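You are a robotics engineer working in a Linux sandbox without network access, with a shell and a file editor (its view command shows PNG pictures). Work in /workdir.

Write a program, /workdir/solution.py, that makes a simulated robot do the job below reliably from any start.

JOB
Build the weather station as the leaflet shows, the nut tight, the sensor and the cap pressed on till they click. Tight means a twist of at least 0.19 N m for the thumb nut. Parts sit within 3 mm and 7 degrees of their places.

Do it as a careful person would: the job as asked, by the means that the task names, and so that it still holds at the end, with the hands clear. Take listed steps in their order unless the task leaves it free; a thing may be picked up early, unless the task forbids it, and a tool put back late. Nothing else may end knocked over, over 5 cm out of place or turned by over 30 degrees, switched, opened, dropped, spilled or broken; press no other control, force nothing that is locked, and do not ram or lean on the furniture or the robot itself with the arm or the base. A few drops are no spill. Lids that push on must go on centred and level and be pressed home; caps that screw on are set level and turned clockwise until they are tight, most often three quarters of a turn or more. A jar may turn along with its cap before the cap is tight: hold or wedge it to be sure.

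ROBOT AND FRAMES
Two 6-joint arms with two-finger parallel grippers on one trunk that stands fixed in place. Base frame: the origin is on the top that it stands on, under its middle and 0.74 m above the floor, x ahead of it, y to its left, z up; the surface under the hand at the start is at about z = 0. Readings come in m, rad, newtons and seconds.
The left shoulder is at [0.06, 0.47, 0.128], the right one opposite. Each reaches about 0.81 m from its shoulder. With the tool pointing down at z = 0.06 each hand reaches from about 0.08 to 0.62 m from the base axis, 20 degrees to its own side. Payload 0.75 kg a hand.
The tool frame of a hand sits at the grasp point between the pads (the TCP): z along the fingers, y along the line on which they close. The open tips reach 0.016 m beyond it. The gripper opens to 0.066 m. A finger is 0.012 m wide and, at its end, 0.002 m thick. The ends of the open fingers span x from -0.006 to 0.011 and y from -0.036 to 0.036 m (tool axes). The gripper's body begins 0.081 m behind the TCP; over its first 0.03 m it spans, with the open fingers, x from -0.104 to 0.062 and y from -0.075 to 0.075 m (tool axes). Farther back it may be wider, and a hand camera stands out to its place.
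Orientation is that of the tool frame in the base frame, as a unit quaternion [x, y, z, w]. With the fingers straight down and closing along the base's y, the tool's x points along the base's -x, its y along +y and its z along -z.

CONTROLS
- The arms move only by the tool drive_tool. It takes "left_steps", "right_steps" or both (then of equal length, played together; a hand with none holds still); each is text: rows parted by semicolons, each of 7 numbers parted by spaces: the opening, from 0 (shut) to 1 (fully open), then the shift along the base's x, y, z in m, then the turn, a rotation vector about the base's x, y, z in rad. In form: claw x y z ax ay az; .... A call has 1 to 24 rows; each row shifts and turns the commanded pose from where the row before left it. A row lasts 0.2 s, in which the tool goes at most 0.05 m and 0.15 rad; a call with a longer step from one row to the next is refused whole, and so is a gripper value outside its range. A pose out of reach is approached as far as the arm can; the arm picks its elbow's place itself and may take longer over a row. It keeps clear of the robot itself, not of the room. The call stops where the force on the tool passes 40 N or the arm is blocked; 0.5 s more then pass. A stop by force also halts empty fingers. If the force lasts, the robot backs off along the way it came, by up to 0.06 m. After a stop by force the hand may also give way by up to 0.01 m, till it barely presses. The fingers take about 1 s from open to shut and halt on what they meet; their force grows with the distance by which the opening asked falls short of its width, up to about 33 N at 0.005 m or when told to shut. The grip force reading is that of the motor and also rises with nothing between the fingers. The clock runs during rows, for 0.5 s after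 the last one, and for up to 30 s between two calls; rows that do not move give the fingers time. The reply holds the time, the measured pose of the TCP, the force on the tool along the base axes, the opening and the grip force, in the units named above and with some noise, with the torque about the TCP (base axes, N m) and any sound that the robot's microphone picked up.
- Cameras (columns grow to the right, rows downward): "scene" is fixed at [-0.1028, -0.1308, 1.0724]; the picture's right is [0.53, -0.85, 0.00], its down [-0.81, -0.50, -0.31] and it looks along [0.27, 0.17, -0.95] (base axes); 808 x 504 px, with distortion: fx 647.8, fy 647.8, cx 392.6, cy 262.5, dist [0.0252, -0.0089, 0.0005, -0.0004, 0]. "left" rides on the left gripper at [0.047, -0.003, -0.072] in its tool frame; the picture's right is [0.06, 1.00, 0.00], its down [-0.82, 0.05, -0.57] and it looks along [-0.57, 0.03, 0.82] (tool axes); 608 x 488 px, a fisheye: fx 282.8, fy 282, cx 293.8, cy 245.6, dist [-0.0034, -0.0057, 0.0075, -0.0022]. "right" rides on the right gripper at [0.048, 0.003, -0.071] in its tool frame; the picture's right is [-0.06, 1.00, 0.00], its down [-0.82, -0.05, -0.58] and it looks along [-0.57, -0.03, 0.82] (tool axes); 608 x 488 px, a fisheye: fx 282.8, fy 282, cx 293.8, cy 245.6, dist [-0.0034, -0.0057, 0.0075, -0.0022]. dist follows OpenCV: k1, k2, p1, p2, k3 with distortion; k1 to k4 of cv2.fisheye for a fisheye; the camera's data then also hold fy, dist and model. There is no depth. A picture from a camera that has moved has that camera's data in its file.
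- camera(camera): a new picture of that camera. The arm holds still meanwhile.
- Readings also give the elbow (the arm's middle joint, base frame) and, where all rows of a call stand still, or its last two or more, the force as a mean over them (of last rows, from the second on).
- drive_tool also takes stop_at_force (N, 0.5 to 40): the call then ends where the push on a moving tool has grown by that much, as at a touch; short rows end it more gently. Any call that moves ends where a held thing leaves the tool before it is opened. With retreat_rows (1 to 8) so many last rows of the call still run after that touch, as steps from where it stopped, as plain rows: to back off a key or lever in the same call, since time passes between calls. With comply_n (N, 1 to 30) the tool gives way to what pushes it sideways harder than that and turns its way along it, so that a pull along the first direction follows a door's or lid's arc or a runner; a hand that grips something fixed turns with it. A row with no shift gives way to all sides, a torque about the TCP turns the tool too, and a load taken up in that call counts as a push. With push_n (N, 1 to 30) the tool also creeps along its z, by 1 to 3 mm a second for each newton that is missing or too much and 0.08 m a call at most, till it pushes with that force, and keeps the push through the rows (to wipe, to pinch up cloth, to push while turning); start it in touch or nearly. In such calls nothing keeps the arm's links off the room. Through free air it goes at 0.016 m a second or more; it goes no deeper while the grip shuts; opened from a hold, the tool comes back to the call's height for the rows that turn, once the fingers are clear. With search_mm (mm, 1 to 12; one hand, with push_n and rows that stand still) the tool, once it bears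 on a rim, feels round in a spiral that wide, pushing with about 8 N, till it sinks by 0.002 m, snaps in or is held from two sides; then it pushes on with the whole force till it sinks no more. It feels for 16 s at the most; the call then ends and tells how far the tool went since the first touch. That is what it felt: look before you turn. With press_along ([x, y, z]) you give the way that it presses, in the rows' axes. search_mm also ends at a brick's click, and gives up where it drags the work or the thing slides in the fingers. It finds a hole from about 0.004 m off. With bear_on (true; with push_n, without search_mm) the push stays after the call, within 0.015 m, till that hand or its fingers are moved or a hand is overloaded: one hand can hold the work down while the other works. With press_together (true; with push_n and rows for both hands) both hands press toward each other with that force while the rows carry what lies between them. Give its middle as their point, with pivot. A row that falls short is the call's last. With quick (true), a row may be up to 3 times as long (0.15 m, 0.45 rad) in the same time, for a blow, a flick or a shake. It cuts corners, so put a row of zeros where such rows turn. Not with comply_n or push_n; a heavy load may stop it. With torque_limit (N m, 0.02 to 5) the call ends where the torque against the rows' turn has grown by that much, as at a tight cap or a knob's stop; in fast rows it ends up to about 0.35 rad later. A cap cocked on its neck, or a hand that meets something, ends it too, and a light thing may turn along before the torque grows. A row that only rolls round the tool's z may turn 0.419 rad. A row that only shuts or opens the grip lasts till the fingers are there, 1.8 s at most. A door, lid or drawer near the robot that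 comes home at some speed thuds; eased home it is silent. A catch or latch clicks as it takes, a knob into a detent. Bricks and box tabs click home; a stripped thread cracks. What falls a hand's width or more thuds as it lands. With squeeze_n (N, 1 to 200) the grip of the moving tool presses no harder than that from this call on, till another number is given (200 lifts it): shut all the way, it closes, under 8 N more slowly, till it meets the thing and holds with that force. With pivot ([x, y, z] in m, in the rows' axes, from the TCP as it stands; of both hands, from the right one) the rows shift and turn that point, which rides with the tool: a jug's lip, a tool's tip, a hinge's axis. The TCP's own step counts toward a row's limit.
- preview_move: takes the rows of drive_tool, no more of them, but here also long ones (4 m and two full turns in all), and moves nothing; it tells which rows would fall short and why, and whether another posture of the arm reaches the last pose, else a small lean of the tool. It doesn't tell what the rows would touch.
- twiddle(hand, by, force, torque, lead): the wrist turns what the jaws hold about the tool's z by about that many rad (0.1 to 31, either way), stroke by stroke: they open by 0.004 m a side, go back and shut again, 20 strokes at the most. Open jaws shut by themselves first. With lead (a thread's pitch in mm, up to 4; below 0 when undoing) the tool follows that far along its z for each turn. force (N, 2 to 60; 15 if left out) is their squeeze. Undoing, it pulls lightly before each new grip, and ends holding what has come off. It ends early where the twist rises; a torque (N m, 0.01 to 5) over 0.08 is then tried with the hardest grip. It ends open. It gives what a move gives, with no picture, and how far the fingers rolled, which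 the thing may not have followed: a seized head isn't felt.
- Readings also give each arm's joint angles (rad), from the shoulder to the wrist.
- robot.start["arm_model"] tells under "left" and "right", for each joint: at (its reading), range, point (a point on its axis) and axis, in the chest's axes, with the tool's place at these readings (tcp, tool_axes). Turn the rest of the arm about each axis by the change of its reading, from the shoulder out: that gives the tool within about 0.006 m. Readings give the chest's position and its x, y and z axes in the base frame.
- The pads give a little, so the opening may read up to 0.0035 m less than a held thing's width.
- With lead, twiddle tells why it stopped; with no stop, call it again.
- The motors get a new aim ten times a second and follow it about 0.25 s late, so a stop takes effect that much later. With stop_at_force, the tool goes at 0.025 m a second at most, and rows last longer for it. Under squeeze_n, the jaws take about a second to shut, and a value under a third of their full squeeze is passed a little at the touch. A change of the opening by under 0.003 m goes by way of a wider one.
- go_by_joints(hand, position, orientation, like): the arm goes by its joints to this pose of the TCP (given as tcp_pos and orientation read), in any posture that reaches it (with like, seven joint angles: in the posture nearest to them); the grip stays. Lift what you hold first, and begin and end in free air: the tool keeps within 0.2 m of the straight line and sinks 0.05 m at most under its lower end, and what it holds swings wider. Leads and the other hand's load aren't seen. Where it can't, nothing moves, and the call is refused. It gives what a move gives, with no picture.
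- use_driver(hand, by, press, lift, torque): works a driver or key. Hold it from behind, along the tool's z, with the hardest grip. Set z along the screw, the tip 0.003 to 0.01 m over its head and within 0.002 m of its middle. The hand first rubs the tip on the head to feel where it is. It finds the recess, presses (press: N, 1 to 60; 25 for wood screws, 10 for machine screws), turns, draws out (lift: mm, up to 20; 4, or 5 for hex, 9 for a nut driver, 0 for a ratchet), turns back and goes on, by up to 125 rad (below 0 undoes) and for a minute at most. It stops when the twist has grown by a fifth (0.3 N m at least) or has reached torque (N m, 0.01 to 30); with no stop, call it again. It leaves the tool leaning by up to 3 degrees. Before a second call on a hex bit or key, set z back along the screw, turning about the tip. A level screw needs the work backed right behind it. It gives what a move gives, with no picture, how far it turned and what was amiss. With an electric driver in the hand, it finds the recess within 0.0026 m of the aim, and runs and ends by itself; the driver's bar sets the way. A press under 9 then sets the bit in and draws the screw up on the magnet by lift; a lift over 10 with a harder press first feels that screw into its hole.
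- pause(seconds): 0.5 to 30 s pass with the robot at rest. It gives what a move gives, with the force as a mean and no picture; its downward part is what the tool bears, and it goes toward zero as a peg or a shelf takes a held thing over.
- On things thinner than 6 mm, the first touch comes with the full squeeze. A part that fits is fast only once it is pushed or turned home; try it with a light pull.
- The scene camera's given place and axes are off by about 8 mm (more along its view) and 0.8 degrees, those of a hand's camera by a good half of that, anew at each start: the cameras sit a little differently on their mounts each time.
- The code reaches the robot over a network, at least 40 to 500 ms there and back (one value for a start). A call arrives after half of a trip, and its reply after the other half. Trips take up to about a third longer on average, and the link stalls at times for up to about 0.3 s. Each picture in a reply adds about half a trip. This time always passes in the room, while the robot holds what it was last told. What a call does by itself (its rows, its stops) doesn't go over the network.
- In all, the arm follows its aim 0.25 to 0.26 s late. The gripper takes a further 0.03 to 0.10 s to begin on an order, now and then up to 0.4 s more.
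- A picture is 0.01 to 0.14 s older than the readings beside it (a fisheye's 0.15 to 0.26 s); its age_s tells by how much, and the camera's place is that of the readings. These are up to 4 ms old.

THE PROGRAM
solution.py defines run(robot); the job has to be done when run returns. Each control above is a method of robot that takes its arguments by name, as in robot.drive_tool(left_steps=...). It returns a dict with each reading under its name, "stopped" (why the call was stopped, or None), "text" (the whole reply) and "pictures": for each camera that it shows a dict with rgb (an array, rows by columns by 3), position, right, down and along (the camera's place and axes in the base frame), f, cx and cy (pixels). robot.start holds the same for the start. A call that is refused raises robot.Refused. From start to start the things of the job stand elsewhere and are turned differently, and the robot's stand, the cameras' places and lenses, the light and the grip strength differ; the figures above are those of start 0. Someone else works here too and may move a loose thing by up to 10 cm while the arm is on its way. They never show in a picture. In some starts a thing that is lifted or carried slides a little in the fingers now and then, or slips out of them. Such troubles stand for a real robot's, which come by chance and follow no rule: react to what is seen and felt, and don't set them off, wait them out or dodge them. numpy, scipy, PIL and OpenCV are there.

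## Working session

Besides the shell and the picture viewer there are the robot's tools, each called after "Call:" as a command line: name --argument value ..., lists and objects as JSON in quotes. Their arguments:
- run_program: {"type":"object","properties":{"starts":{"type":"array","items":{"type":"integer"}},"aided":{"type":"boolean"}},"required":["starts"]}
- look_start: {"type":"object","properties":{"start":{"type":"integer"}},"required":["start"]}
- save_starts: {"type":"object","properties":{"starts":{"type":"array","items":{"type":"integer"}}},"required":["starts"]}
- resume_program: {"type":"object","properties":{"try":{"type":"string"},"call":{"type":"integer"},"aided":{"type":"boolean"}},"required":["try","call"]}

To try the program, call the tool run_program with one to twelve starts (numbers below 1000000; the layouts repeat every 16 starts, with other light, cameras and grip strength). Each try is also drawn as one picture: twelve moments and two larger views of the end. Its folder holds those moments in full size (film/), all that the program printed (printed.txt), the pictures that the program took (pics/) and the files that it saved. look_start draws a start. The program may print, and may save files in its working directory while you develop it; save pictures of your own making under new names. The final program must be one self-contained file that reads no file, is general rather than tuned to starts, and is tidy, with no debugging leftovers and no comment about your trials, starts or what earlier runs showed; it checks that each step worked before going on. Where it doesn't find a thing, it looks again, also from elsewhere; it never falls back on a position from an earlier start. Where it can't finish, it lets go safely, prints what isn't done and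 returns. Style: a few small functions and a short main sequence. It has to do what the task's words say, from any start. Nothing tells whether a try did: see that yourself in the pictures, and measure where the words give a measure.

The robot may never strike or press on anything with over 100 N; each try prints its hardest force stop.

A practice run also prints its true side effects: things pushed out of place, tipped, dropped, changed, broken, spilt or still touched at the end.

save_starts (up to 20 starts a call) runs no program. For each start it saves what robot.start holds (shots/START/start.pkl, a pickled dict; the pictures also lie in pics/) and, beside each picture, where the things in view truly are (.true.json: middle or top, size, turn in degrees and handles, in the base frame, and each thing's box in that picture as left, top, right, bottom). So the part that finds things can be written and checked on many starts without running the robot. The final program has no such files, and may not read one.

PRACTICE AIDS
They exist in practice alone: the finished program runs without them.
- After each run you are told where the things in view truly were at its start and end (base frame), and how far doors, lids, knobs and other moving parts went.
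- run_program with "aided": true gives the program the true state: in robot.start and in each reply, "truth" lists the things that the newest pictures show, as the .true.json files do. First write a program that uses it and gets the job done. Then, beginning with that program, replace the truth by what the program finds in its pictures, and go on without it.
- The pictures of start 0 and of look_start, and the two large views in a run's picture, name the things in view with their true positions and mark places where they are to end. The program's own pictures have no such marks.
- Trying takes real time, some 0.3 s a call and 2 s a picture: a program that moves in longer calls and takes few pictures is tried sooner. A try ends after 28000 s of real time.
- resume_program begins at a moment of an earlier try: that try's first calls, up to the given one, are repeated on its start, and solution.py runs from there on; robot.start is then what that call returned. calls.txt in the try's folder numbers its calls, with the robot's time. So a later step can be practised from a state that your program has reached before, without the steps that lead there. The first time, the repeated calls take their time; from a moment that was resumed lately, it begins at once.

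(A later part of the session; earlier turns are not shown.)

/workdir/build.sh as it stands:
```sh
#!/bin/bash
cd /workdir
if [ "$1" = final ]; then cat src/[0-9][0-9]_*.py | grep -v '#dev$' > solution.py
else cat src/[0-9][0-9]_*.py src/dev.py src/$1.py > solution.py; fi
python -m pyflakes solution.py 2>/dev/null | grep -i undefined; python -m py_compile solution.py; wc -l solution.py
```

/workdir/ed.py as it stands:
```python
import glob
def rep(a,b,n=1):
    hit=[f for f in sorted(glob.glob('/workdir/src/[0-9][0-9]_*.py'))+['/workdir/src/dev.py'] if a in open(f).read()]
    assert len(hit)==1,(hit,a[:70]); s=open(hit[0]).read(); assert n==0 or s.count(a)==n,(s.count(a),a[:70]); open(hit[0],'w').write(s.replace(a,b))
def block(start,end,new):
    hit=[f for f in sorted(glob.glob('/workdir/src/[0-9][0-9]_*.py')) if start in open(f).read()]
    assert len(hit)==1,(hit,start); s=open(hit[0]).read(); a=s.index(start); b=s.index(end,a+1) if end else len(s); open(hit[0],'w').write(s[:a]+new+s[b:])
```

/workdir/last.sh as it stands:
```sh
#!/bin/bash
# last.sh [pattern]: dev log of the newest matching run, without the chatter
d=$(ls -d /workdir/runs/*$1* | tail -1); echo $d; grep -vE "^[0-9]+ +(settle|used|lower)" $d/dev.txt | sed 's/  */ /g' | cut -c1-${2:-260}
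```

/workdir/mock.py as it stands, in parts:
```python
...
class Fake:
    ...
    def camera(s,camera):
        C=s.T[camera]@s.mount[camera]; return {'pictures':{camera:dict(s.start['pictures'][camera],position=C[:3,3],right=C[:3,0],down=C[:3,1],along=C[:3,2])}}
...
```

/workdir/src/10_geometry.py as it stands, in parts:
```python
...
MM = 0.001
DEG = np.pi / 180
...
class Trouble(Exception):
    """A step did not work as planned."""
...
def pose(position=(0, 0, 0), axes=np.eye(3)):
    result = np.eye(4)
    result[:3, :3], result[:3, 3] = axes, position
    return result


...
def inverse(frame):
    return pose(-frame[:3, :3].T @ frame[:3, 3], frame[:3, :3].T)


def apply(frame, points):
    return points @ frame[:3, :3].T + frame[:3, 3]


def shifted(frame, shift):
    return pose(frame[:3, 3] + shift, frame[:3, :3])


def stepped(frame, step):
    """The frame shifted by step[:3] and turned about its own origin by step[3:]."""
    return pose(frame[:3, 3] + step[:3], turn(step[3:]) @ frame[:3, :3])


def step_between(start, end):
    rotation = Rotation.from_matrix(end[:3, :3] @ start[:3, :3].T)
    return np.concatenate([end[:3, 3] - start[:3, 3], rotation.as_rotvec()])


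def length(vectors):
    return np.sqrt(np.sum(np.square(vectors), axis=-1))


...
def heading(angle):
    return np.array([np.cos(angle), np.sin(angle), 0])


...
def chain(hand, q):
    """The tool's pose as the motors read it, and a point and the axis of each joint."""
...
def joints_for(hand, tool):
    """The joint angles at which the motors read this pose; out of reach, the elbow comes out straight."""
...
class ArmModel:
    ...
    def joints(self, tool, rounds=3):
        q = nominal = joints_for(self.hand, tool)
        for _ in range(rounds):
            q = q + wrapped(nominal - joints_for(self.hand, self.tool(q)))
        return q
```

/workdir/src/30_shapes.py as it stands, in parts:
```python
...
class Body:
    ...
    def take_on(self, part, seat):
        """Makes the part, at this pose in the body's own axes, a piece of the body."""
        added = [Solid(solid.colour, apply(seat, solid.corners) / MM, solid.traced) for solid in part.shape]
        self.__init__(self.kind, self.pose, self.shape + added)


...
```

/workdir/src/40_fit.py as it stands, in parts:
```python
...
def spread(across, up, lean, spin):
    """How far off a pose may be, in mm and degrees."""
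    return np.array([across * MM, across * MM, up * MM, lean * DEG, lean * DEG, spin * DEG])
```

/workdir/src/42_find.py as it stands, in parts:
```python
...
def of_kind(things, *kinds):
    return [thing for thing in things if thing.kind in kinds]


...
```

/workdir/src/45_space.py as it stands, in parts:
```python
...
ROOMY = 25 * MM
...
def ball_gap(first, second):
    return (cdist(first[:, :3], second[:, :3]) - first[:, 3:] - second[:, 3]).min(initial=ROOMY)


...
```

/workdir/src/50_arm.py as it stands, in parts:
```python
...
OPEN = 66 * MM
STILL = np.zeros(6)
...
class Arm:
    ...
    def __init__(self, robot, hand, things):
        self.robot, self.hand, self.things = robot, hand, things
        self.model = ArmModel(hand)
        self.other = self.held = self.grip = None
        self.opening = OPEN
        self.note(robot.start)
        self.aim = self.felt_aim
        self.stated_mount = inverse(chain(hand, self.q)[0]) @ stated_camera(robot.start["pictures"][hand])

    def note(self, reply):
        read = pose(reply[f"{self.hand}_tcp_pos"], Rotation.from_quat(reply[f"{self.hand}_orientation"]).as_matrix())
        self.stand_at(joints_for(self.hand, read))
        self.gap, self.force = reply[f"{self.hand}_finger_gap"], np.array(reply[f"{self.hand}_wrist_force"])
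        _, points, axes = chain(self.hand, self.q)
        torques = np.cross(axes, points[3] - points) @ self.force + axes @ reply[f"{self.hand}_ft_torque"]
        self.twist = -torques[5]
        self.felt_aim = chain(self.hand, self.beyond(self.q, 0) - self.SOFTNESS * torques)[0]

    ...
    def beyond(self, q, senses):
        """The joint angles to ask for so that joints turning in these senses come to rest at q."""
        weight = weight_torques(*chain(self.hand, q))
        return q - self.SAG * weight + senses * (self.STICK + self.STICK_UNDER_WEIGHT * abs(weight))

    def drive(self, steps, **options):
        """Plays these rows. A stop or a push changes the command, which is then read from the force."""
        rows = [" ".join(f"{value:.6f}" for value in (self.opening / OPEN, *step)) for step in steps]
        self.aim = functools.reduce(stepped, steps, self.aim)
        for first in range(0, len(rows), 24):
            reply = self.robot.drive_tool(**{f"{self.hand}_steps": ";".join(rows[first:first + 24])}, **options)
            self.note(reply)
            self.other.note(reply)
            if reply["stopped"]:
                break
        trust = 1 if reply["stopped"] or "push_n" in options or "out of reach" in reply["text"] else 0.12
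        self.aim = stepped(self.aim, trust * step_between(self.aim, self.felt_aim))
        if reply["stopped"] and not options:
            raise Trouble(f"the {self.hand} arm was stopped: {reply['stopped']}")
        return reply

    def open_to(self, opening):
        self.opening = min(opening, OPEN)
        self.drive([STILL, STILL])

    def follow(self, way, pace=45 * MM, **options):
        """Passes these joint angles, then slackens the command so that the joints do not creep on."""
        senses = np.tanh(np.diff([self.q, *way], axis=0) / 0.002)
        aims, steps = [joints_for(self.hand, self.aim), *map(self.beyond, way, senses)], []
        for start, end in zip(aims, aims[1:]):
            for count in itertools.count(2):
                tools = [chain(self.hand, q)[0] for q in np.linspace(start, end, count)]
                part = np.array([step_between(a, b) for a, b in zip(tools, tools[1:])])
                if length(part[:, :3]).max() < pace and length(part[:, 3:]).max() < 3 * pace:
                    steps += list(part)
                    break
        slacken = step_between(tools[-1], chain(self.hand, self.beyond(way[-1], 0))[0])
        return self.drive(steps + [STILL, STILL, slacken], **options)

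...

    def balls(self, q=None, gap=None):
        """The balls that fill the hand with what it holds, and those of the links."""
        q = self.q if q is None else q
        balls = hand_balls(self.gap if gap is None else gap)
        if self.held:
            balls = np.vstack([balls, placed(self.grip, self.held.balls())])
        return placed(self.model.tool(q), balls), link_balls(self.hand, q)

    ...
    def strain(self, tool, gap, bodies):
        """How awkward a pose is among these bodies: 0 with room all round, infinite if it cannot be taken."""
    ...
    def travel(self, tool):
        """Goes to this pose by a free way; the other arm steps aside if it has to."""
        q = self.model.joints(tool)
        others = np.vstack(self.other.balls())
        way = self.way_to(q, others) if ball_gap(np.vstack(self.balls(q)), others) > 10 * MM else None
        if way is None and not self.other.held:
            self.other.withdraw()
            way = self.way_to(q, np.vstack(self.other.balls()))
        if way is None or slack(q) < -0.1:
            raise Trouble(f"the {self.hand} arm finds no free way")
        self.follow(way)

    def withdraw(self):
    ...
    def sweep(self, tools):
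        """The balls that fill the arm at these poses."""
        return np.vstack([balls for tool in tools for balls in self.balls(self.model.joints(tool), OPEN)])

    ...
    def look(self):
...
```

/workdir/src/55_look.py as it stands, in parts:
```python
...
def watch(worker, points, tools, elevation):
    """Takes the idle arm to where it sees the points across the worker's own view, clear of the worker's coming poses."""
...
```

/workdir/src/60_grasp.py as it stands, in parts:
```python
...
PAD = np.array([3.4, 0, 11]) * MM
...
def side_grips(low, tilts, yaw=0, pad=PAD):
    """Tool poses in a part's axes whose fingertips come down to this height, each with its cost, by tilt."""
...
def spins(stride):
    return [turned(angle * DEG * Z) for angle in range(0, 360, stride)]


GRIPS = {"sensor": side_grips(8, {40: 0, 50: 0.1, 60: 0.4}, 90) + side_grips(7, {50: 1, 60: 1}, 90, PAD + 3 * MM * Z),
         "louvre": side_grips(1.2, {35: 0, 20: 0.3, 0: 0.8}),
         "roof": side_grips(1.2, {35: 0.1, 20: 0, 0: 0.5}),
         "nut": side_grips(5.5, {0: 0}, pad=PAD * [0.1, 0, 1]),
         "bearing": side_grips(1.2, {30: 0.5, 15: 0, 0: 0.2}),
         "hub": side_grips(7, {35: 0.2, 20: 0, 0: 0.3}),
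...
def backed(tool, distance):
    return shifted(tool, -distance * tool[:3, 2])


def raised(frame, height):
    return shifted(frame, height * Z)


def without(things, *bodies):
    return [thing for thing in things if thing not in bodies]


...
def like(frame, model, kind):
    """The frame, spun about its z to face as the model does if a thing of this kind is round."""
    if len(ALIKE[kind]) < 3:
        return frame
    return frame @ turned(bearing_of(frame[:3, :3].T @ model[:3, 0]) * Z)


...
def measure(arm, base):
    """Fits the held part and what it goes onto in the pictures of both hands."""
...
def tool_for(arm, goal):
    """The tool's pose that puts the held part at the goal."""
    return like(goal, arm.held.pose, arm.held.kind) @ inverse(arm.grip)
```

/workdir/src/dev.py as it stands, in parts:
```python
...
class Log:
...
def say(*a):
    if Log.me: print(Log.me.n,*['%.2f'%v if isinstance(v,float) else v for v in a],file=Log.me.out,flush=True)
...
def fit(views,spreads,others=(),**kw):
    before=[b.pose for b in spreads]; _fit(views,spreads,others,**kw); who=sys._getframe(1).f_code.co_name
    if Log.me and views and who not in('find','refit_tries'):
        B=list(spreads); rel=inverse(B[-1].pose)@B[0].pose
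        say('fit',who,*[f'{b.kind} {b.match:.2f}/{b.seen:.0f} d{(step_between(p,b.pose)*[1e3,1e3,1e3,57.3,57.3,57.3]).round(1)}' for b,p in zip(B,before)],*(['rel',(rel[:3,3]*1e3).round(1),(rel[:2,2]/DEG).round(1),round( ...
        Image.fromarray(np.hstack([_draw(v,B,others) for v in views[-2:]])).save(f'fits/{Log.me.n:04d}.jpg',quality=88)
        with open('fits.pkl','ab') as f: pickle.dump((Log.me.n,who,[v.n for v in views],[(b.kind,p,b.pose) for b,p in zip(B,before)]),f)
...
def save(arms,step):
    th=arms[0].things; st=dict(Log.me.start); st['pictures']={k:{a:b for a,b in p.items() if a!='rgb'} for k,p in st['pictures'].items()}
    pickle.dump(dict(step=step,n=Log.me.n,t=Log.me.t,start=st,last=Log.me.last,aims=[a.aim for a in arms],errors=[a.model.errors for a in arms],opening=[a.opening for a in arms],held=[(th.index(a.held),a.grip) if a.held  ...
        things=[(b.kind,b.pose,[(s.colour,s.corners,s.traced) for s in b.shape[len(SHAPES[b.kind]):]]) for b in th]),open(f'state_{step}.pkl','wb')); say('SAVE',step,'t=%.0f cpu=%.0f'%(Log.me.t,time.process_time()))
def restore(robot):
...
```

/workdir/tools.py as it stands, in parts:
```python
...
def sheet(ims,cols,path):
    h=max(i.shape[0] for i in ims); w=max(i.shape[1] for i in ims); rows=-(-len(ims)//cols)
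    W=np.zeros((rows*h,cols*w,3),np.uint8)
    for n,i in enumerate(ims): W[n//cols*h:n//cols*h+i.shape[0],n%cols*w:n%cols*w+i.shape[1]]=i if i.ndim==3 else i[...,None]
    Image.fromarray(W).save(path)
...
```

View /workdir/v/a.png

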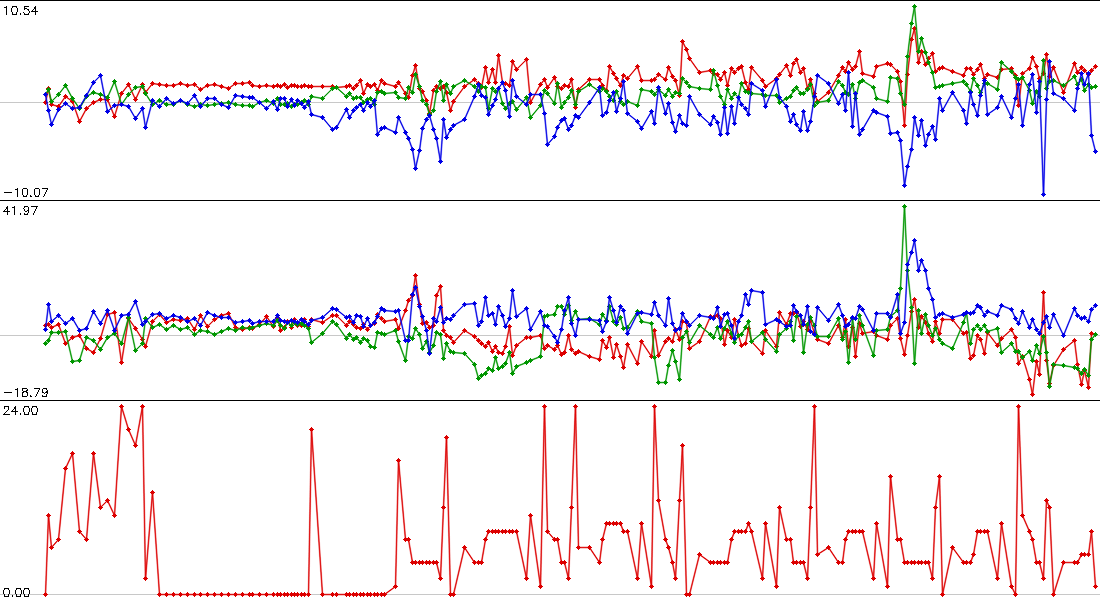

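```bash
cd /workdir && export OMP_NUM_THREADS=1 && python - <<'E'
from ed import *
rep('''        self.opening = OPEN
''','''        self.opening, self.trim = OPEN, np.zeros(6)
''')
rep("self.beyond(self.q, 0) - self.SOFTNESS * torques","self.beyond(self.q, 0) - self.trim - self.SOFTNESS * torques")
rep("return q - self.SAG * weight +","return q + self.trim - self.SAG * weight +")
rep('''        trust = 1 if reply["stopped"] or "push_n" in options or "out of reach" in reply["text"] else 0.12
        self.aim = stepped(self.aim, trust * step_between(self.aim, self.felt_aim))
''','''        if reply["stopped"] or "push_n" in options or "out of reach" in reply["text"]:
            self.aim = self.felt_aim
''')
block("    def follow(","    def balls(self, q=None",'''    def follow(self, way, pace=45 * MM, free=True):
        """Passes these joint angles and slackens the command, lest the joints creep on. Free ways trim the aim."""
        senses = np.tanh(np.diff([self.q, *way], axis=0) / 0.002)
        aims, steps = [joints_for(self.hand, self.aim), *map(self.beyond, way, senses)], []
        for start, end in zip(aims, aims[1:]):
            for count in itertools.count(2):
                tools = [chain(self.hand, q)[0] for q in np.linspace(start, end, count)]
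                part = np.array([step_between(a, b) for a, b in zip(tools, tools[1:])])
                if length(part[:, :3]).max() < pace and length(part[:, 3:]).max() < 3 * pace:
                    steps += list(part)
                    break
        slacken = step_between(tools[-1], chain(self.hand, self.beyond(way[-1], 0))[0])
        reply = self.drive(steps + [STILL, STILL, slacken])
        self.trim = np.clip(self.trim + 0.5 * free * abs(senses[-1]) * (way[-1] - self.q), -0.018, 0.018)
        return reply

    def slide(self, *tools, pace=10 * MM, free=True):
        """Goes to these poses in straight lines."""
        way = []
        for start, end in zip((self.tool, *tools), tools):
            step = step_between(start, end)
            shares = np.linspace(0, 1, int(length(step[:3]) / (16 * MM) + length(step[3:]) / 0.2) + 2)[1:]
            way += [self.model.joints(stepped(start, share * step)) for share in shares]
        if abs(np.diff([self.q, *way], axis=0)).max() > 0.8:
            raise Trouble(f"the {self.hand} arm cannot follow a straight line there")
        return self.follow(way, pace, free)

    def settle(self, tool, across, up, point=np.zeros(3)):
        """Corrects till this point of the tool is where the pose puts it, with as few of the coarse joints as will do."""
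        allowed = np.array([across, across, up, *[1.2 * DEG] * 3])
        for _ in range(8):
            miss = step_between(self.tool @ pose(point), tool @ pose(point)) / allowed
            say("settle", (miss * allowed)[:3] / MM, (miss * allowed)[3:] / DEG)  #dev
            if max(length(miss[:2]), *abs(miss[2:])) < 1:
                break
            _, points, axes = chain(self.hand, self.q)
            slopes = np.hstack([np.cross(axes, apply(self.tool, point) - points), axes]) / allowed
            for coarse in ((0, 0, 0), (0, 0, 1), (1, 0, 0), (0, 1, 0), (0, 1, 1), (1, 1, 1)):
                change = np.linalg.lstsq(slopes.T * [*coarse, 1, 1, 1], miss)[0]
                if length(miss - change @ slopes) < 0.7:
                    break
            self.follow([self.q + change])

    def pressing(self, force):
        """The joint angles to make for so that the fingertips, held where they are, press down with this force."""
        _, points, axes = chain(self.hand, self.q)
        return self.q - force * self.SOFTNESS * np.cross(axes, apply(self.tool, PAD) - points)[:, 2]

    def press(self, force):
        return self.follow([self.pressing(force)], 10 * MM, free=False)

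    def roll_to(self, angle, stride=0.38, **options):
        count = int(abs(angle - self.q[5]) / stride) + 1
        return self.drive([np.r_[0, 0, 0, self.aim[:3, 2] * (angle - self.q[5]) / count]] * count, **options)

''')
rep('''            raise Trouble(f"the {self.hand} arm finds no free way")
''','''            raise Trouble(f"the {self.hand} arm finds no free way")
        self.trim /= 2
''')
E
cat > src/e9.py <<'E'
STANCES=[(c,shifted(g,-29*MM*X)) for c,g in side_grips(14,{55:0,50:.2})]
def hold_down(arm,foot,sweep):
    arm.opening=56*MM; best=[]
    for (c,g),spin in itertools.product(STANCES,spins(10)):
        tool=foot.pose@spin@g; s=arm.strain(tool,arm.opening,arm.things)
        if s<np.inf: best.append((c+s+3*(1-ball_gap(arm.sweep([tool]),sweep)/ROOMY),s,tool))
    c,s,tool=min(best,key=lambda e:e[0]); say('hold',len(best),c,s,arm.model.joints(tool))
    arm.travel(backed(tool,50*MM)); fit([arm.other.look(),arm.look()],{foot:spread(3,1,.6,8)},without(arm.things,foot))
    arm.slide(raised(tool,3*MM)); arm.settle(raised(tool,1*MM),1.5*MM,1.5*MM,PAD); arm.slide(raised(tool,-4*MM),free=False); show(arm,foot,'touch')
    arm.press(18); show(arm,foot,'press')
def show(arm,foot,w): say(w,Log.me.t,apply(inverse(foot.pose)@arm.tool,11*MM*Z)/MM,arm.tool[:2,2]/DEG,arm.q[5],arm.gap/MM,arm.force,arm.twist)
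def run(robot):
    arms,step=restore(robot); arm=[a for a in arms if a.held][0]; foot=of_kind(arm.things,'foot')[0]; nut=arm.held
    for a in arms: a.aim=a.felt_aim
    arm.slide(tool_for(arm,foot.pose@pose(130.5*MM*Z)),free=False); measure(arm,foot); arm.held=None; arm.open_to(.036)
    T=arm.tool; sweep=np.vstack([b for a in np.linspace(-2.8,2.8,15) for b in arm.balls(np.r_[arm.q[:5],a])])
    hold_down(arm.other,foot,sweep)
    for k in range(9):
        arm.roll_to(-2.8)
        fit([arm.other.look(),arm.look()],{nut:spread(4,1,1,5),foot:spread(4,1,.6,8)},without(arm.things,nut,foot))
        if nut.match<.6: break
        arm.drive([STILL]); save(arms,k)
        tool=like(pose(nut.pose[:3,3]),arm.tool@inverse(GRIPS['nut'][0][1]),'nut')@GRIPS['nut'][0][1]
        arm.settle(tool,MM,1.5*MM,11*MM*Z); arm.open_to(0); show(arm,foot,'shut')
        for a in (0,2.8):
            r=arm.roll_to(a,.3,torque_limit=.15); show(arm,foot,'roll')
            if r['stopped']: break
        if r['stopped'] and (inverse(foot.pose)@nut.pose)[2,3]<.1265: break
        arm.open_to(.036)
    arm.drive([STILL]); save(arms,'snug')
    for k in range(6):
        r=arm.roll_to(arm.q[5]+.06,.03,torque_limit=.5); show(arm,foot,'tight')
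        if abs(arm.twist)>.5: break
    save(arms,'tight')
E
./build.sh e9; echo 013_start17:7 > load.txt
```

```text
1383 solution.py
```

Call:
resume_program --try "013_start17" --call 304

```text
start 17: the program ran to its end; ended at 708 s after 87 calls; force stops 0; side effects: ws foot is still touched; ws nut is still touched; picture: runs/019_start17/film.png
truly, at the start (base frame, m): mast foot middle [0.308, 0.021, 0.086], turned -87.0 degrees; louvre dish middle [0.07, 0.132, 0.008], turned -28.0 degrees; louvre dish middle [0.329, 0.132, 0.008], turned 164.0 degrees; louvre dish middle [0.364, 0.256, 0.008], turned -5.0 degrees; louvre dish middle [0.183, 0.271, 0.008], turned 106.0 degrees; roof dish middle [0.338, 0.394, 0.008], turned 155.0 degrees; ball bearing middle [0.264, -0.151, 0.021], turned -90.0 degrees; rotor hub middle [0.207, -0.259, 0.017], turned -142.0 degrees; wind cup middle [0.481, -0.195, 0.008], turned 58.0 degrees; wind cup middle [0.192, 0.035, 0.008], turned 29.0 degrees; wind cup middle [0.12, -0.097, 0.008], turned 102.0 degrees; humidity sensor middle [0.395, -0.05, 0.01], turned 14.0 degrees; thumb nut middle [0.173, -0.085, 0.007], turned 1.0 degrees; mast cap middle [0.226, 0.169, 0.012], turned -102.0 degrees; parts board middle [0.302, -0.196, 0.014], turned -90.0 degrees; leaflet middle [0.546, 0.119, 0.133], turned -85.0 degrees
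truly, at the end (base frame, m): mast foot middle [0.298, 0.02, 0.087], turned -92.0 degrees; louvre dish middle [0.298, 0.02, 0.053], turned -47.0 degrees; louvre dish middle [0.298, 0.02, 0.084], turned -109.0 degrees; louvre dish middle [0.298, 0.021, 0.1], turned -11.0 degrees; louvre dish middle [0.298, 0.02, 0.068], turned 74.0 degrees; roof dish middle [0.298, 0.021, 0.116], turned 124.0 degrees; ball bearing middle [0.264, -0.151, 0.021], turned -90.0 degrees; rotor hub middle [0.207, -0.259, 0.017], turned -142.0 degrees; wind cup middle [0.481, -0.195, 0.008], turned 58.0 degrees; wind cup middle [0.192, 0.035, 0.008], turned 29.0 degrees; wind cup middle [0.12, -0.097, 0.008], turned 102.0 degrees; humidity sensor middle [0.279, 0.02, 0.031], turned -92.0 degrees; thumb nut middle [0.298, 0.021, 0.131], turned 8.0 degrees; mast cap middle [0.226, 0.169, 0.012], turned -102.0 degrees; parts board middle [0.302, -0.196, 0.014], turned -90.0 degrees; leaflet middle [0.546, 0.119, 0.133], turned -85.0 degrees
```

```bash
cd /workdir && ./last.sh "" 200; grep -c settle $(ls -d runs/* | tail -1)/dev.txt
```

```text
/workdir/runs/019_start17
304 resumed 013_start17:7 [-0.1 -0.1 0.1] [-0.2 0. -0.1]
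307 fit measure nut 0.92/348 d[-0.1 -0. 0. 0. 1. 0.7] foot 0.79/1389 d[ 0.1 -0.6 0.3 -0.2 -0.1 0.3] rel [ 0.5 0.7 131.8] [0. 0.8] 105
308 hold 22 2.24 0.23 [ 1.47 0.59 1.72 -1.27 0.88 2.1 ]
311 fit hold_down foot 0.74/2664 d[ 1. -0.8 -0.7 0.1 0.4 -0.9]
313 touch 581.50 [ 2.12 -27.03 23.42] [46.06 12.55] 2.12 55.90 [1.5 0.8 2.5] 0.04
314 press 583.90 [ 2.48 -27.66 22.84] [46.08 12.46] 2.12 55.90 [ 0.7 -3.3 30.9] 0.06
317 fit run nut 0.84/348 d[-0.8 0.4 -0.3 -0.1 -0.3 -0.6] foot 0.80/2550 d[-1.3 1.2 0.4 -0.1 -0.3 -0. ] rel [ 0.3 0. 131.8] [-0.2 0.4] 105
318 SAVE 0 t=590 cpu=6
319 shut 591.10 [ -0.13 -0.41 141.46] [ 0.73 -1.12] -2.80 24.60 [ 4.1 -8.6 0.2] -0.01
320 roll 593.60 [ 2.36 -5.64 141.99] [ 0.4 -1.22] -0.01 24.80 [-1.8 -0.2 0.1] 0.07
321 roll 596.20 [ -0.78 -0.53 140.99] [ 0.84 -0.9 ] 2.79 24.60 [ 8.7 -15. 7.5] 0.06
325 fit run nut 0.66/341 d[-6.3 0.5 0.2 -0. -0.8 1.7] foot 0.50/2523 d[-1.8 1.1 0.1 0.3 -0.4 5. ] rel [ -0.6 -3.5 132. ] [-0.6 0.1] 102
326 SAVE 1 t=604 cpu=8
331 shut 610.40 [ -0.33 -3.86 141.3 ] [ 0.04 -0.69] -2.79 25.10 [-0.7 3.1 0.1] 0.01
332 roll 612.90 [ 0.05 -6.17 142.41] [-0.25 -0.55] -0.01 25.30 [-7.8 12.3 -4.7] -0.00
333 roll 615.50 [ 0.5 -2.65 141.08] [ 0.3 -0.69] 2.79 24.80 [ 8.6 -17.8 3.9] 0.06
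337 fit run nut 0.72/336 d[-1.7 -0.2 -0.8 0.1 -1. 0.7] foot 0.49/2499 d[-0.7 0.4 0.6 0.4 -0.5 1.4] rel [ -1.1 -3.4 130.6] [-1. -0.4] 101
338 SAVE 2 t=623 cpu=10
340 shut 625.60 [ -1.22 -3.32 140.32] [-0.53 -0.63] -2.79 25.10 [-6.4 11.2 -2.2] 0.05
341 roll 628.20 [ 0.29 -3.61 141.48] [-0.28 -0.8 ] -0.01 25.10 [ -7.1 10.4 -11.6] 0.04
342 roll 630.70 [ -0.45 -1.92 140.71] [-0.02 -0.56] 2.80 24.80 [ 7.4 -12.6 2.7] -0.00
346 fit run nut 0.70/343 d[ 0. 0. -1.1 -0. -0.8 -1.1] foot 0.49/2532 d[ 1. 0.6 -0.1 0.3 -0.4 0.7] rel [ -1.2 -3.5 129.7] [-1.5 -0.7] 100
347 SAVE 3 t=638 cpu=12
348 shut 639.40 [ -1.73 -3.45 138.49] [-0.53 -0.64] -2.79 25.30 [ 1.6 -3.8 -0.1] 0.04
349 roll 642.00 [ -0.76 -3.39 139.87] [-0.55 -0.37] -0.01 25.10 [-2.4 2.8 -0.5] 0.06
350 roll 644.60 [ -0.92 -1.72 139.28] [ 0.06 -0.35] 2.80 24.80 [ 6.8 -13.3 2.1] 0.02
354 fit run nut 0.70/338 d[ 0.3 0.7 -0.9 0. -0.6 0.3] foot 0.56/2530 d[ 1.6 0.8 0.2 0.1 -1.2 -0.2] rel [ -1. -2.2 128.7] [-1.4 -0.2] 100
355 SAVE 4 t=652 cpu=14
357 shut 654.70 [ -1.85 -1.5 137.77] [-0.24 0.03] -2.79 25.30 [-4.3 7.8 0.1] -0.02
358 roll 657.60 [ 0.37 -2.25 139.26] [-0.18 -0.2 ] -0.01 25.10 [ 4.3 -8.9 1.2] 0.04
359 roll 660.20 [ -0.85 -0.02 138.61] [0.24 0.07] 2.80 24.80 [ 8.4 -14.2 3.5] 0.09
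363 fit run nut 0.70/342 d[ 0.1 -0.3 -2.2 -0. -0.6 -0.6] foot 0.71/2572 d[ 0.7 0.2 0.3 0.1 -1. -0.4] rel [ -0.4 -0.8 126.3] [-1.5 0.2] 100
364 SAVE 5 t=668 cpu=16
365 shut 668.80 [ -0.39 -0.74 137.11] [-0.23 -0.14] -2.79 25.30 [-0.9 1.9 -0.1] 0.00
366 roll 671.30 [ -0.85 -0.88 138.26] [-0.37 -0.08] -0.01 24.80 [-5.9 10.7 -6.4] 0.05
367 roll 673.90 [ 0.05 0.08 138.47] [ 0.15 -0.14] 2.80 24.80 [ 7.4 -16. 7.2] 0.04
371 fit run nut 0.81/331 d[-0.4 0.9 0. 0.2 -0.4 -0.7] foot 0.76/2564 d[-0.5 0.9 0.2 -0. -0.3 -0.1] rel [ -0.3 -0.1 126.1] [-1.3 0.2] 99
372 SAVE 6 t=681 cpu=18
375 shut 685.20 [ 0.51 1. 135.73] [-0.39 -0.31] -2.79 25.30 [ 7. -12.4 4.5] 0.01
376 roll 687.70 [ -0.02 0.38 136.76] [-0.51 0.14] -0.01 25.10 [-3.3 4.1 -0.4] 0.03
377 roll 690.40 [ 0.29 1.56 135.72] [ 0.06 -0.1 ] 2.78 24.80 [ 5. -12.6 3.9] 0.28
381 fit run nut 0.83/322 d[ 0.2 0.1 -1.5 0.1 -0.4 0.1] foot 0.82/2621 d[ 0.2 0.5 0.4 -0.2 -0.2 -0.8] rel [ 0.8 0.2 124.2] [-0.9 -0.1] 100
382 SAVE 7 t=698 cpu=20
383 shut 699.00 [ 0.84 0.79 133.66] [-0.4 -0.14] -2.79 25.10 [-0.6 -0.1 0.1] -0.01
384 TEXT drive_tool {'torque_limit': 0.15} stopped in row 2 (left hand): the torque grew by the amount asked; the commanded pose is now the measured one
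384 roll 700.00 [ -0.33 2.94 133.58] [-0.31 0.06] -2.70 24.80 [-1.3 2.4 0.2] -0.09
385 SAVE snug t=701 cpu=20
386 tight 701.90 [ -0.78 4.82 133. ] [-0.18 0.07] -2.66 24.80 [-3.9 8.6 0.3] 0.06
387 tight 703.00 [ -0.56 3.74 132.99] [-0.31 0.01] -2.60 24.80 [-2. 4.9 0.1] 0.09
388 tight 704.20 [ -0.37 3.22 133.06] [-0.26 0.1 ] -2.55 24.60 [-4.7 9.8 -0.9] 0.11
389 tight 705.30 [ 0.31 2.67 133.22] [-0.38 0.21] -2.48 24.60 [-7.5 15.4 -2.9] 0.06
390 tight 706.50 [ 1.49 2.71 132.8 ] [-0.37 -0.02] -2.42 24.60 [ 0.9 -2.4 -0.3] 0.11
391 tight 707.70 [ 1.51 1.45 132.98] [-0.63 -0.3 ] -2.36 24.60 [ 0.3 -1.9 -0.2] 0.13
391 SAVE tight t=708 cpu=20
17
```

```bash
cd /workdir && export OMP_NUM_THREADS=1 && cp src/e9.py src/e10.py && cat >> src/dev.py <<'E'
def tru(arm,*names):
    r=arm.robot.camera(camera=arm.hand); return ' '.join('%s %s %s'%(t['name'].split()[-1],(np.array(t['centre'])/MM).round(1),t.get('turn_deg',t.get('turn',[v for k,v in t.items() if 'turn' in k or 'yaw' in k]))) for t in (r.get('truth') or []) if any(n in t['name'] for n in names))
def show(arm,foot,w,*a): say(w,Log.me.t,apply(inverse(foot.pose)@arm.tool,11*MM*Z)/MM,arm.tool[:2,2]/DEG,arm.q[5],arm.gap/MM,arm.force,arm.twist,*a)
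E
cat > src/e9.py <<'E'
def run(robot):
    arms,step=restore(robot); arm=arms[0]; foot=of_kind(arm.things,'foot')[0]
    arm.open_to(0); r=arm.robot.camera(camera='left'); say(str(r.get('truth'))[:500])
    for k in range(12):
        arm.drive([STILL]*5); show(arm,foot,'still',tru(arm,'nut','foot','roof'))
        r=arm.roll_to(arm.q[5]+(.1 if k<6 else .3),.05); show(arm,foot,'roll',r.get('heard'))
E
./build.sh e9; echo 019_start17:7 > load.txt
```

```text
1358 solution.py
```

Call:
resume_program --try "019_start17" --call 382 --aided true

```text
start 17: the program crashed; ended at 734 s after 35 calls; force stops 0; side effects: ws nut is still touched; picture: runs/020_start17/film.png
truly, at the start (base frame, m): mast foot middle [0.308, 0.021, 0.086], turned -87.0 degrees; louvre dish middle [0.07, 0.132, 0.008], turned -28.0 degrees; louvre dish middle [0.329, 0.132, 0.008], turned 164.0 degrees; louvre dish middle [0.364, 0.256, 0.008], turned -5.0 degrees; louvre dish middle [0.183, 0.271, 0.008], turned 106.0 degrees; roof dish middle [0.338, 0.394, 0.008], turned 155.0 degrees; ball bearing middle [0.264, -0.151, 0.021], turned -90.0 degrees; rotor hub middle [0.207, -0.259, 0.017], turned -142.0 degrees; wind cup middle [0.481, -0.195, 0.008], turned 58.0 degrees; wind cup middle [0.192, 0.035, 0.008], turned 29.0 degrees; wind cup middle [0.12, -0.097, 0.008], turned 102.0 degrees; humidity sensor middle [0.395, -0.05, 0.01], turned 14.0 degrees; thumb nut middle [0.173, -0.085, 0.007], turned 1.0 degrees; mast cap middle [0.226, 0.169, 0.012], turned -102.0 degrees; parts board middle [0.302, -0.196, 0.014], turned -90.0 degrees; leaflet middle [0.546, 0.119, 0.133], turned -85.0 degrees
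truly, at the end (base frame, m): mast foot middle [0.294, 0.033, 0.09], turned -74.0 degrees; louvre dish middle [0.3, 0.033, 0.057], turned -31.0 degrees; louvre dish middle [0.294, 0.033, 0.088], turned -96.0 degrees; louvre dish middle [0.292, 0.034, 0.104], turned 2.0 degrees; louvre dish middle [0.297, 0.033, 0.073], turned 89.0 degrees; roof dish middle [0.289, 0.034, 0.12], turned 135.0 degrees; ball bearing middle [0.264, -0.151, 0.021], turned -90.0 degrees; rotor hub middle [0.207, -0.259, 0.017], turned -142.0 degrees; wind cup middle [0.481, -0.195, 0.008], turned 58.0 degrees; wind cup middle [0.176, 0.025, 0.008], turned 33.0 degrees; wind cup middle [0.12, -0.097, 0.008], turned 102.0 degrees; humidity sensor middle [0.285, 0.027, 0.033], turned -74.0 degrees; thumb nut middle [0.287, 0.034, 0.135], turned 12.0 degrees; mast cap middle [0.226, 0.169, 0.012], turned -102.0 degrees; parts board middle [0.302, -0.196, 0.014], turned -90.0 degrees; leaflet middle [0.546, 0.119, 0.133], turned -85.0 degrees
Traceback (most recent call last):
  File "solution.py", line 1358, in run
    r=arm.roll_to(arm.q[5]+(.1 if k<6 else .3),.05); show(arm,foot,'roll',r.get('heard'))
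  File "solution.py", line 918, in roll_to
    return self.drive([np.r_[0, 0, 0, self.aim[:3, 2] * (angle - self.q[5]) / count]] * count, **options)
           ~~~~~~~~~~^^^^^^^^^^^^^^^^^^^^^^^^^^^^^^^^^^^^^^^^^^^^^^^^^^^^^^^^^^^^^^^^^^^^^^^^^^^^^^^^^^^^
  File "solution.py", line 858, in drive
    raise Trouble(f"the {self.hand} arm was stopped: {reply['stopped']}")
<run_path>.Trouble: the left arm was stopped: stopped in row 6 (left hand): the held thing left the tool; the commanded pose is now the measured one
```

```bash
cd /workdir && ./last.sh "" 500
```

```text
/workdir/runs/020_start17
382 resumed 019_start17:7 [ 0. -0.1 0.1] [0. 0.1 0. ]
384 [{'name': 'mast foot', 'centre': [0.302, 0.023, 0.088], 'size': [0.096, 0.096, 0.172], 'yaw': -80.0, 'tilt': 5, 'foot_top_z': [-0.002, 0.177]}, {'name': 'louvre dish', 'centre': [0.304, 0.024, 0.054], 'size': [0.056, 0.056, 0.016], 'yaw': -36.0, 'tilt': 5, 'foot_top_z': [0.043, 0.065]}, {'name': 'louvre dish', 'centre': [0.301, 0.023, 0.086], 'size': [0.056, 0.056, 0.016], 'yaw': -97.0, 'tilt': 5, 'foot_top_z': [0.075, 0.096]}, {'name': 'louvre dish', 'centre': [0.3, 0.023, 0.101], 'size': [
386 still 700.80 [ 0.74 0.81 133.76] [-0.4 -0.14] -2.79 25.10 [ 0.4 0.3 -0.3] -0.02 foot [302. 23. 88.] [-80.0] dish [299. 23. 117.] [136.0] nut [298. 23. 132.] [16.0]
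387 roll 702.00 [ 0.48 1.17 133.73] [-0.37 -0.04] -2.73 25.10 [ 2.6 -6.4 -0.2] 0.23 None
389 still 703.60 [ 0.36 1.1 133.84] [-0.38 -0.03] -2.71 25.10 [ 4. -7.9 0.1] 0.11 foot [302. 23. 88.] [-80.0] dish [299. 23. 117.] [135.0] nut [298. 23. 132.] [14.0]
390 roll 704.90 [ -0.1 1.48 133.72] [-0.37 0.08] -2.62 25.10 [ 2.5 -7. -0.1] 0.22 None
392 still 706.50 [ -0.17 1.58 133.79] [-0.47 0.01] -2.60 25.10 [ 0.6 -1.6 0.5] 0.11 foot [302. 23. 88.] [-80.0] dish [299. 23. 117.] [134.0] nut [298. 23. 132.] [13.0]
393 roll 707.70 [ -0.25 1.81 133.89] [-0.45 0.12] -2.51 25.10 [-6.7 10.3 -2.6] 0.11 None
395 still 709.30 [ -0.28 1.6 133.99] [-0.54 0.05] -2.51 25.10 [-3.9 7.1 -1.7] 0.10 foot [302. 23. 88.] [-81.0] dish [299. 23. 117.] [134.0] nut [298. 23. 132.] [12.0]
396 roll 710.60 [ -0.05 3.23 134.04] [-0.31 -0.11] -2.41 25.10 [ 8.4 -15.7 4.5] 0.12 None
398 still 712.10 [ -0.03 3.33 134.03] [-0.31 -0.11] -2.41 25.10 [ 7.8 -12. 3.2] 0.09 foot [303. 23. 88.] [-81.0] dish [300. 23. 117.] [133.0] nut [299. 23. 132.] [11.0]
399 roll 713.40 [ -0.19 3.59 134.11] [-0.22 -0.11] -2.33 25.10 [-2.7 4.8 -0.2] 0.27 None
401 still 714.90 [ -0.23 3.48 134.13] [-0.29 -0.01] -2.32 25.10 [-1.3 4.8 -0.4] 0.17 foot [302. 23. 88.] [-81.0] dish [300. 23. 117.] [132.0] nut [299. 23. 132.] [10.0]
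402 roll 716.10 [ -0.47 3.74 134.3 ] [-0.3 -0.08] -2.22 25.30 [-1.5 2.4 -0.1] 0.24 None
404 still 717.70 [ -0.4 3.62 134.31] [-0.31 -0.08] -2.21 25.30 [-0.7 2.5 -0.8] 0.15 foot [302. 23. 88.] [-81.0] dish [300. 23. 117.] [131.0] nut [299. 23. 132.] [8.0]
405 roll 719.70 [ -0.94 4.67 134.62] [-0.29 0.02] -1.92 24.80 [-0.1 0.7 0.4] 0.16 None
407 still 721.30 [ -0.94 4.67 134.62] [-0.29 0.02] -1.91 24.80 [-0.5 1.9 -0.7] 0.13 foot [301. 23. 88.] [-82.0] dish [298. 23. 118.] [130.0] nut [297. 22. 132.] [8.0]
408 roll 723.30 [ -0.13 6.25 135.58] [-0.19 -0.15] -1.62 24.60 [-3.1 7.5 -8.8] 0.21 None
410 still 724.90 [ -0.15 6.16 135.69] [-0.19 -0.15] -1.62 24.60 [-1.8 6.7 -8.8] 0.17 foot [301. 23. 88.] [-81.0] dish [298. 23. 118.] [130.0] nut [297. 23. 133.] [7.0]
411 roll 726.90 [ 0.53 8.35 135.56] [-0.14 -0.49] -1.33 24.80 [ 8.3 -12.2 1.3] 0.31 None
413 still 728.50 [ 0.45 8.45 135.45] [-0.15 -0.49] -1.33 24.80 [ 8.2 -11.3 0.4] 0.26 foot [301. 24. 88.] [-80.0] dish [298. 24. 118.] [130.0] nut [297. 24. 133.] [7.0]
414 roll 730.50 [ 2.23 9.45 136.14] [ 0.1 -0.88] -1.01 23.70 [ 0.1 2.2 -6.4] 0.21 None
416 still 732.10 [ 1.21 9.17 136.39] [ 0.1 -0.65] -1.01 23.20 [ 0. 3.6 -5.8] 0.16 foot [298. 27. 89.] [-78.0] dish [294. 27. 118.] [131.0] nut [293. 27. 133.] [8.0]
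417 TEXT drive_tool {} stopped in row 6 (left hand): the held thing left the tool; the commanded pose is now the measured one
```

```bash
cd /workdir && ls runs/020_start17/film runs/020_start17/pics | head -30; python - <<'E'
from tools import *
a=sorted(glob.glob('runs/019_start17/pics/*right.png'))[-1]; b=sorted(glob.glob('runs/019_start17/pics/*left.png'))[-1]; c=sorted(glob.glob('runs/020_start17/pics/*left.png')); print(a,b,c[-12:])
sheet([np.array(Image.open(f).convert('RGB'))[::-1,::-1] for f in (a,b,c[-12],c[-1])],2,'v/a.png')
E
```

```text
runs/020_start17/film:
00_566s.png
01_566s.png
02_596s.png
03_596s.png
04_628s.png
05_628s.png
06_661s.png
07_661s.png
08_698s.png
09_698s.png
10_734s.png
11_734s.png

runs/020_start17/pics:
430_left.json
430_left.png
432_left.json
432_left.png
435_left.json
435_left.png
438_left.json
438_left.png
441_left.json
441_left.png
444_left.json
444_left.png
447_left.json
447_left.png
450_left.json
runs/019_start17/pics/424_right.png runs/019_start17/pics/425_left.png ['runs/020_start17/pics/430_left.png', 'runs/020_start17/pics/432_left.png', 'runs/020_start17/pics/435_left.png', 'runs/020_start17/pics/438_left.png', 'runs/020_start17/pics/441_left.png', 'runs/020_start17/pics/444_left.png', 'runs/020_start17/pics/447_left.png', 'runs/020_start17/pics/450_left.png', 'runs/020_start17/pics/453_left.png', 'runs/020_start17/pics/456_left.png', 'runs/020_start17/pics/459_left.png', 'runs/020_start17/pics/462_left.png']
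```

View /workdir/v/a.png

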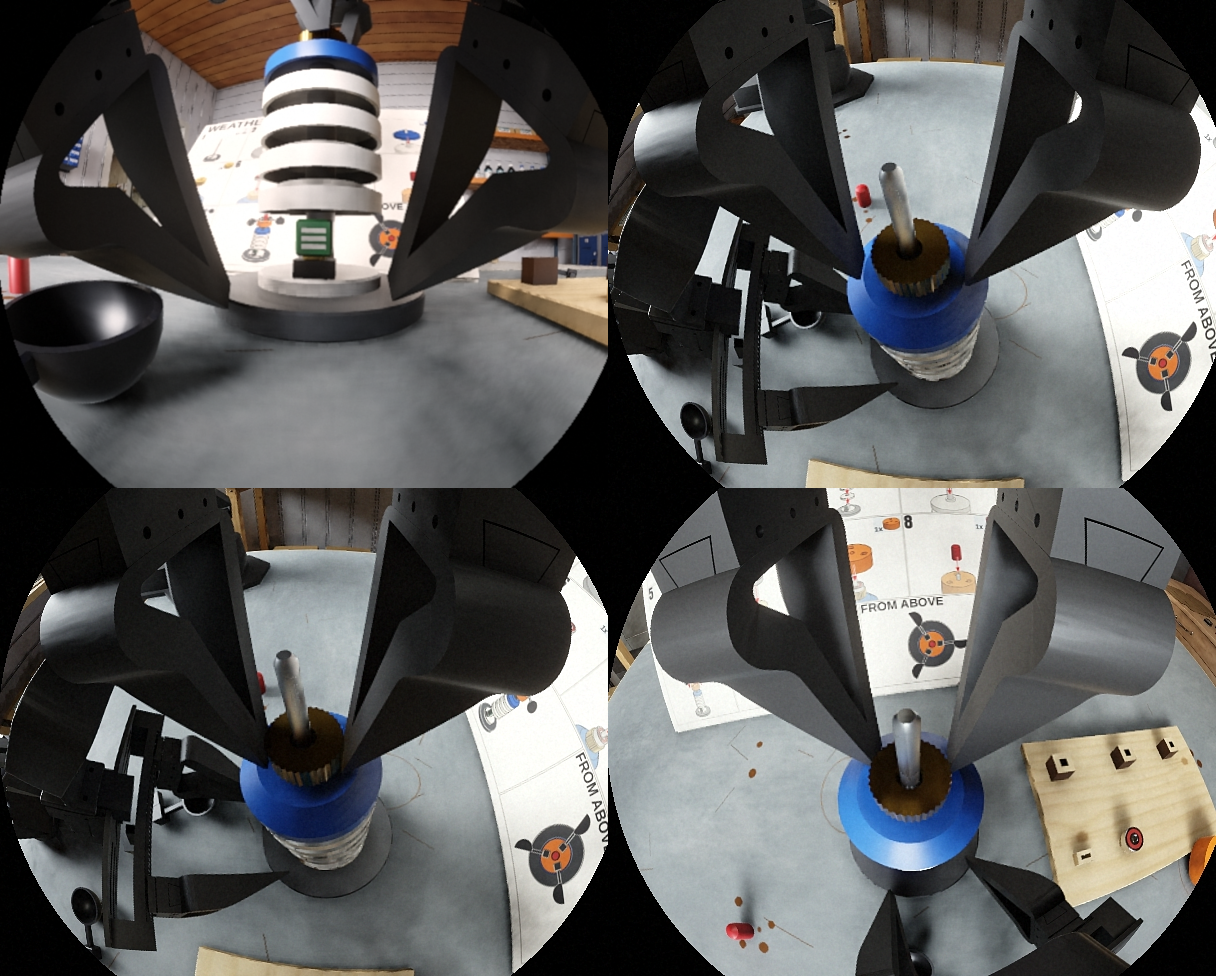

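```bash
cd /workdir && export OMP_NUM_THREADS=1 && sed -i "s/t.get('turn_deg',t.get('turn',\[v for k,v in t.items() if 'turn' in k or 'yaw' in k\]))/(t['yaw'],t.get('tilt',0))/" src/dev.py && cat > src/e9.py <<'E'
STANCES=[(c,shifted(g,-22*MM*X)) for c,g in side_grips(14,{55:0,50:.2})]
def hold_down(arm,foot,sweep):
    arm.opening=60*MM; best=[]
    for (c,g),spin in itertools.product(STANCES,spins(10)):
        tool=foot.pose@spin@g; s=arm.strain(tool,arm.opening,arm.things)
        if s<np.inf: best.append((c+s+3*(1-ball_gap(arm.sweep([tool]),sweep)/ROOMY),s,tool))
    c,s,tool=min(best,key=lambda e:e[0]); say('hold',len(best),c,s,arm.model.joints(tool))
    arm.travel(backed(tool,50*MM))
    arm.slide(raised(tool,3*MM)); arm.settle(raised(tool,1*MM),1.5*MM,1.5*MM,PAD); arm.slide(raised(tool,-4*MM),free=False); show(arm,foot,'touch')
    arm.press(18); show(arm,foot,'press')
def run(robot):
    arms,step=restore(robot); arm=[a for a in arms if a.held][0]; foot=of_kind(arm.things,'foot')[0]; nut=arm.held
    for a in arms: a.aim=a.felt_aim
    arm.slide(tool_for(arm,foot.pose@pose(130.5*MM*Z)),free=False); measure(arm,foot); arm.held=None; arm.open_to(.036)
    watch(arm,np.array([nut.pose[:3,3]+2*MM*Z+.015*heading(a) for a in range(6)]),[arm.model.tool(np.r_[arm.q[:5],a]) for a in np.linspace(-2.8,2.8,15)],5*DEG)
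    def regrip(a):
        arm.open_to(.036); arm.roll_to(a)
        fit([arm.other.look(),arm.look()],{nut:spread(4,1,1,5),foot:spread(4,1,.6,8)},without(arm.things,nut,foot))
        assert nut.match>.5
        tool=like(pose(nut.pose[:3,3]),arm.tool@inverse(GRIPS['nut'][0][1]),'nut')@GRIPS['nut'][0][1]
        arm.settle(tool,MM,1.5*MM,11*MM*Z); arm.open_to(0)
    T=lambda:tru(arm.other,'nut','foot')
    for k in range(10):
        regrip(-2.8)
        r=arm.roll_to(2.8,.3,torque_limit=.15); show(arm,foot,'roll',T())
        if (inverse(foot.pose)@nut.pose)[2,3]<.1249: break
    arm.open_to(.036); save(arms,'snug')
    for k in range(3):
        regrip(0); arm.slide(raised(arm.tool,-6*MM),free=False); arm.press(18); show(arm,foot,'A press',T())
        r=arm.roll_to(arm.q[5]+.5,.17,torque_limit=.25+.03*k); show(arm,foot,'A roll',T()); arm.press(-2); show(arm,foot,'A off')
    regrip(0); hold_down(arm.other,foot,np.vstack(arm.balls()))
    for k in range(3):
        regrip(0); show(arm,foot,'B',T())
        r=arm.roll_to(arm.q[5]+.5,.17,torque_limit=.25+.03*k); show(arm,foot,'B roll',T())
    arm.open_to(.036); arm.other.press(-2); arm.other.slide(raised(arm.other.tool,5*MM),backed(arm.other.tool,50*MM)); arm.slide(raised(arm.tool,60*MM)); foot.take_on(nut,pose(124*MM*Z)); arm.things.remove(nut); save(arms,'tight')
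E
./build.sh e9; echo 013_start17:7 > load.txt
```

```text
1387 solution.py
```

Call:
resume_program --try "013_start17" --call 304 --aided true

```text
start 17: the program ran to its end; ended at 843 s after 182 calls; force stops 0; side effects: none; picture: runs/021_start17/film.png
truly, at the start (base frame, m): mast foot middle [0.308, 0.021, 0.086], turned -87.0 degrees; louvre dish middle [0.07, 0.132, 0.008], turned -28.0 degrees; louvre dish middle [0.329, 0.132, 0.008], turned 164.0 degrees; louvre dish middle [0.364, 0.256, 0.008], turned -5.0 degrees; louvre dish middle [0.183, 0.271, 0.008], turned 106.0 degrees; roof dish middle [0.338, 0.394, 0.008], turned 155.0 degrees; ball bearing middle [0.264, -0.151, 0.021], turned -90.0 degrees; rotor hub middle [0.207, -0.259, 0.017], turned -142.0 degrees; wind cup middle [0.481, -0.195, 0.008], turned 58.0 degrees; wind cup middle [0.192, 0.035, 0.008], turned 29.0 degrees; wind cup middle [0.12, -0.097, 0.008], turned 102.0 degrees; humidity sensor middle [0.395, -0.05, 0.01], turned 14.0 degrees; thumb nut middle [0.173, -0.085, 0.007], turned 1.0 degrees; mast cap middle [0.226, 0.169, 0.012], turned -102.0 degrees; parts board middle [0.302, -0.196, 0.014], turned -90.0 degrees; leaflet middle [0.546, 0.119, 0.133], turned -85.0 degrees
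truly, at the end (base frame, m): mast foot middle [0.325, 0.045, 0.086], turned -72.0 degrees; louvre dish middle [0.325, 0.046, 0.052], turned -32.0 degrees; louvre dish middle [0.325, 0.045, 0.084], turned -123.0 degrees; louvre dish middle [0.325, 0.046, 0.1], turned -33.0 degrees; louvre dish middle [0.325, 0.046, 0.068], turned 86.0 degrees; roof dish middle [0.325, 0.045, 0.116], turned 57.0 degrees; ball bearing middle [0.264, -0.151, 0.021], turned -90.0 degrees; rotor hub middle [0.207, -0.259, 0.017], turned -142.0 degrees; wind cup middle [0.481, -0.195, 0.008], turned 58.0 degrees; wind cup middle [0.192, 0.035, 0.008], turned 29.0 degrees; wind cup middle [0.12, -0.097, 0.008], turned 102.0 degrees; humidity sensor middle [0.307, 0.039, 0.03], turned -73.0 degrees; thumb nut middle [0.325, 0.045, 0.131], turned -15.0 degrees; mast cap middle [0.226, 0.169, 0.012], turned -102.0 degrees; parts board middle [0.302, -0.196, 0.014], turned -90.0 degrees; leaflet middle [0.546, 0.119, 0.133], turned -85.0 degrees
```

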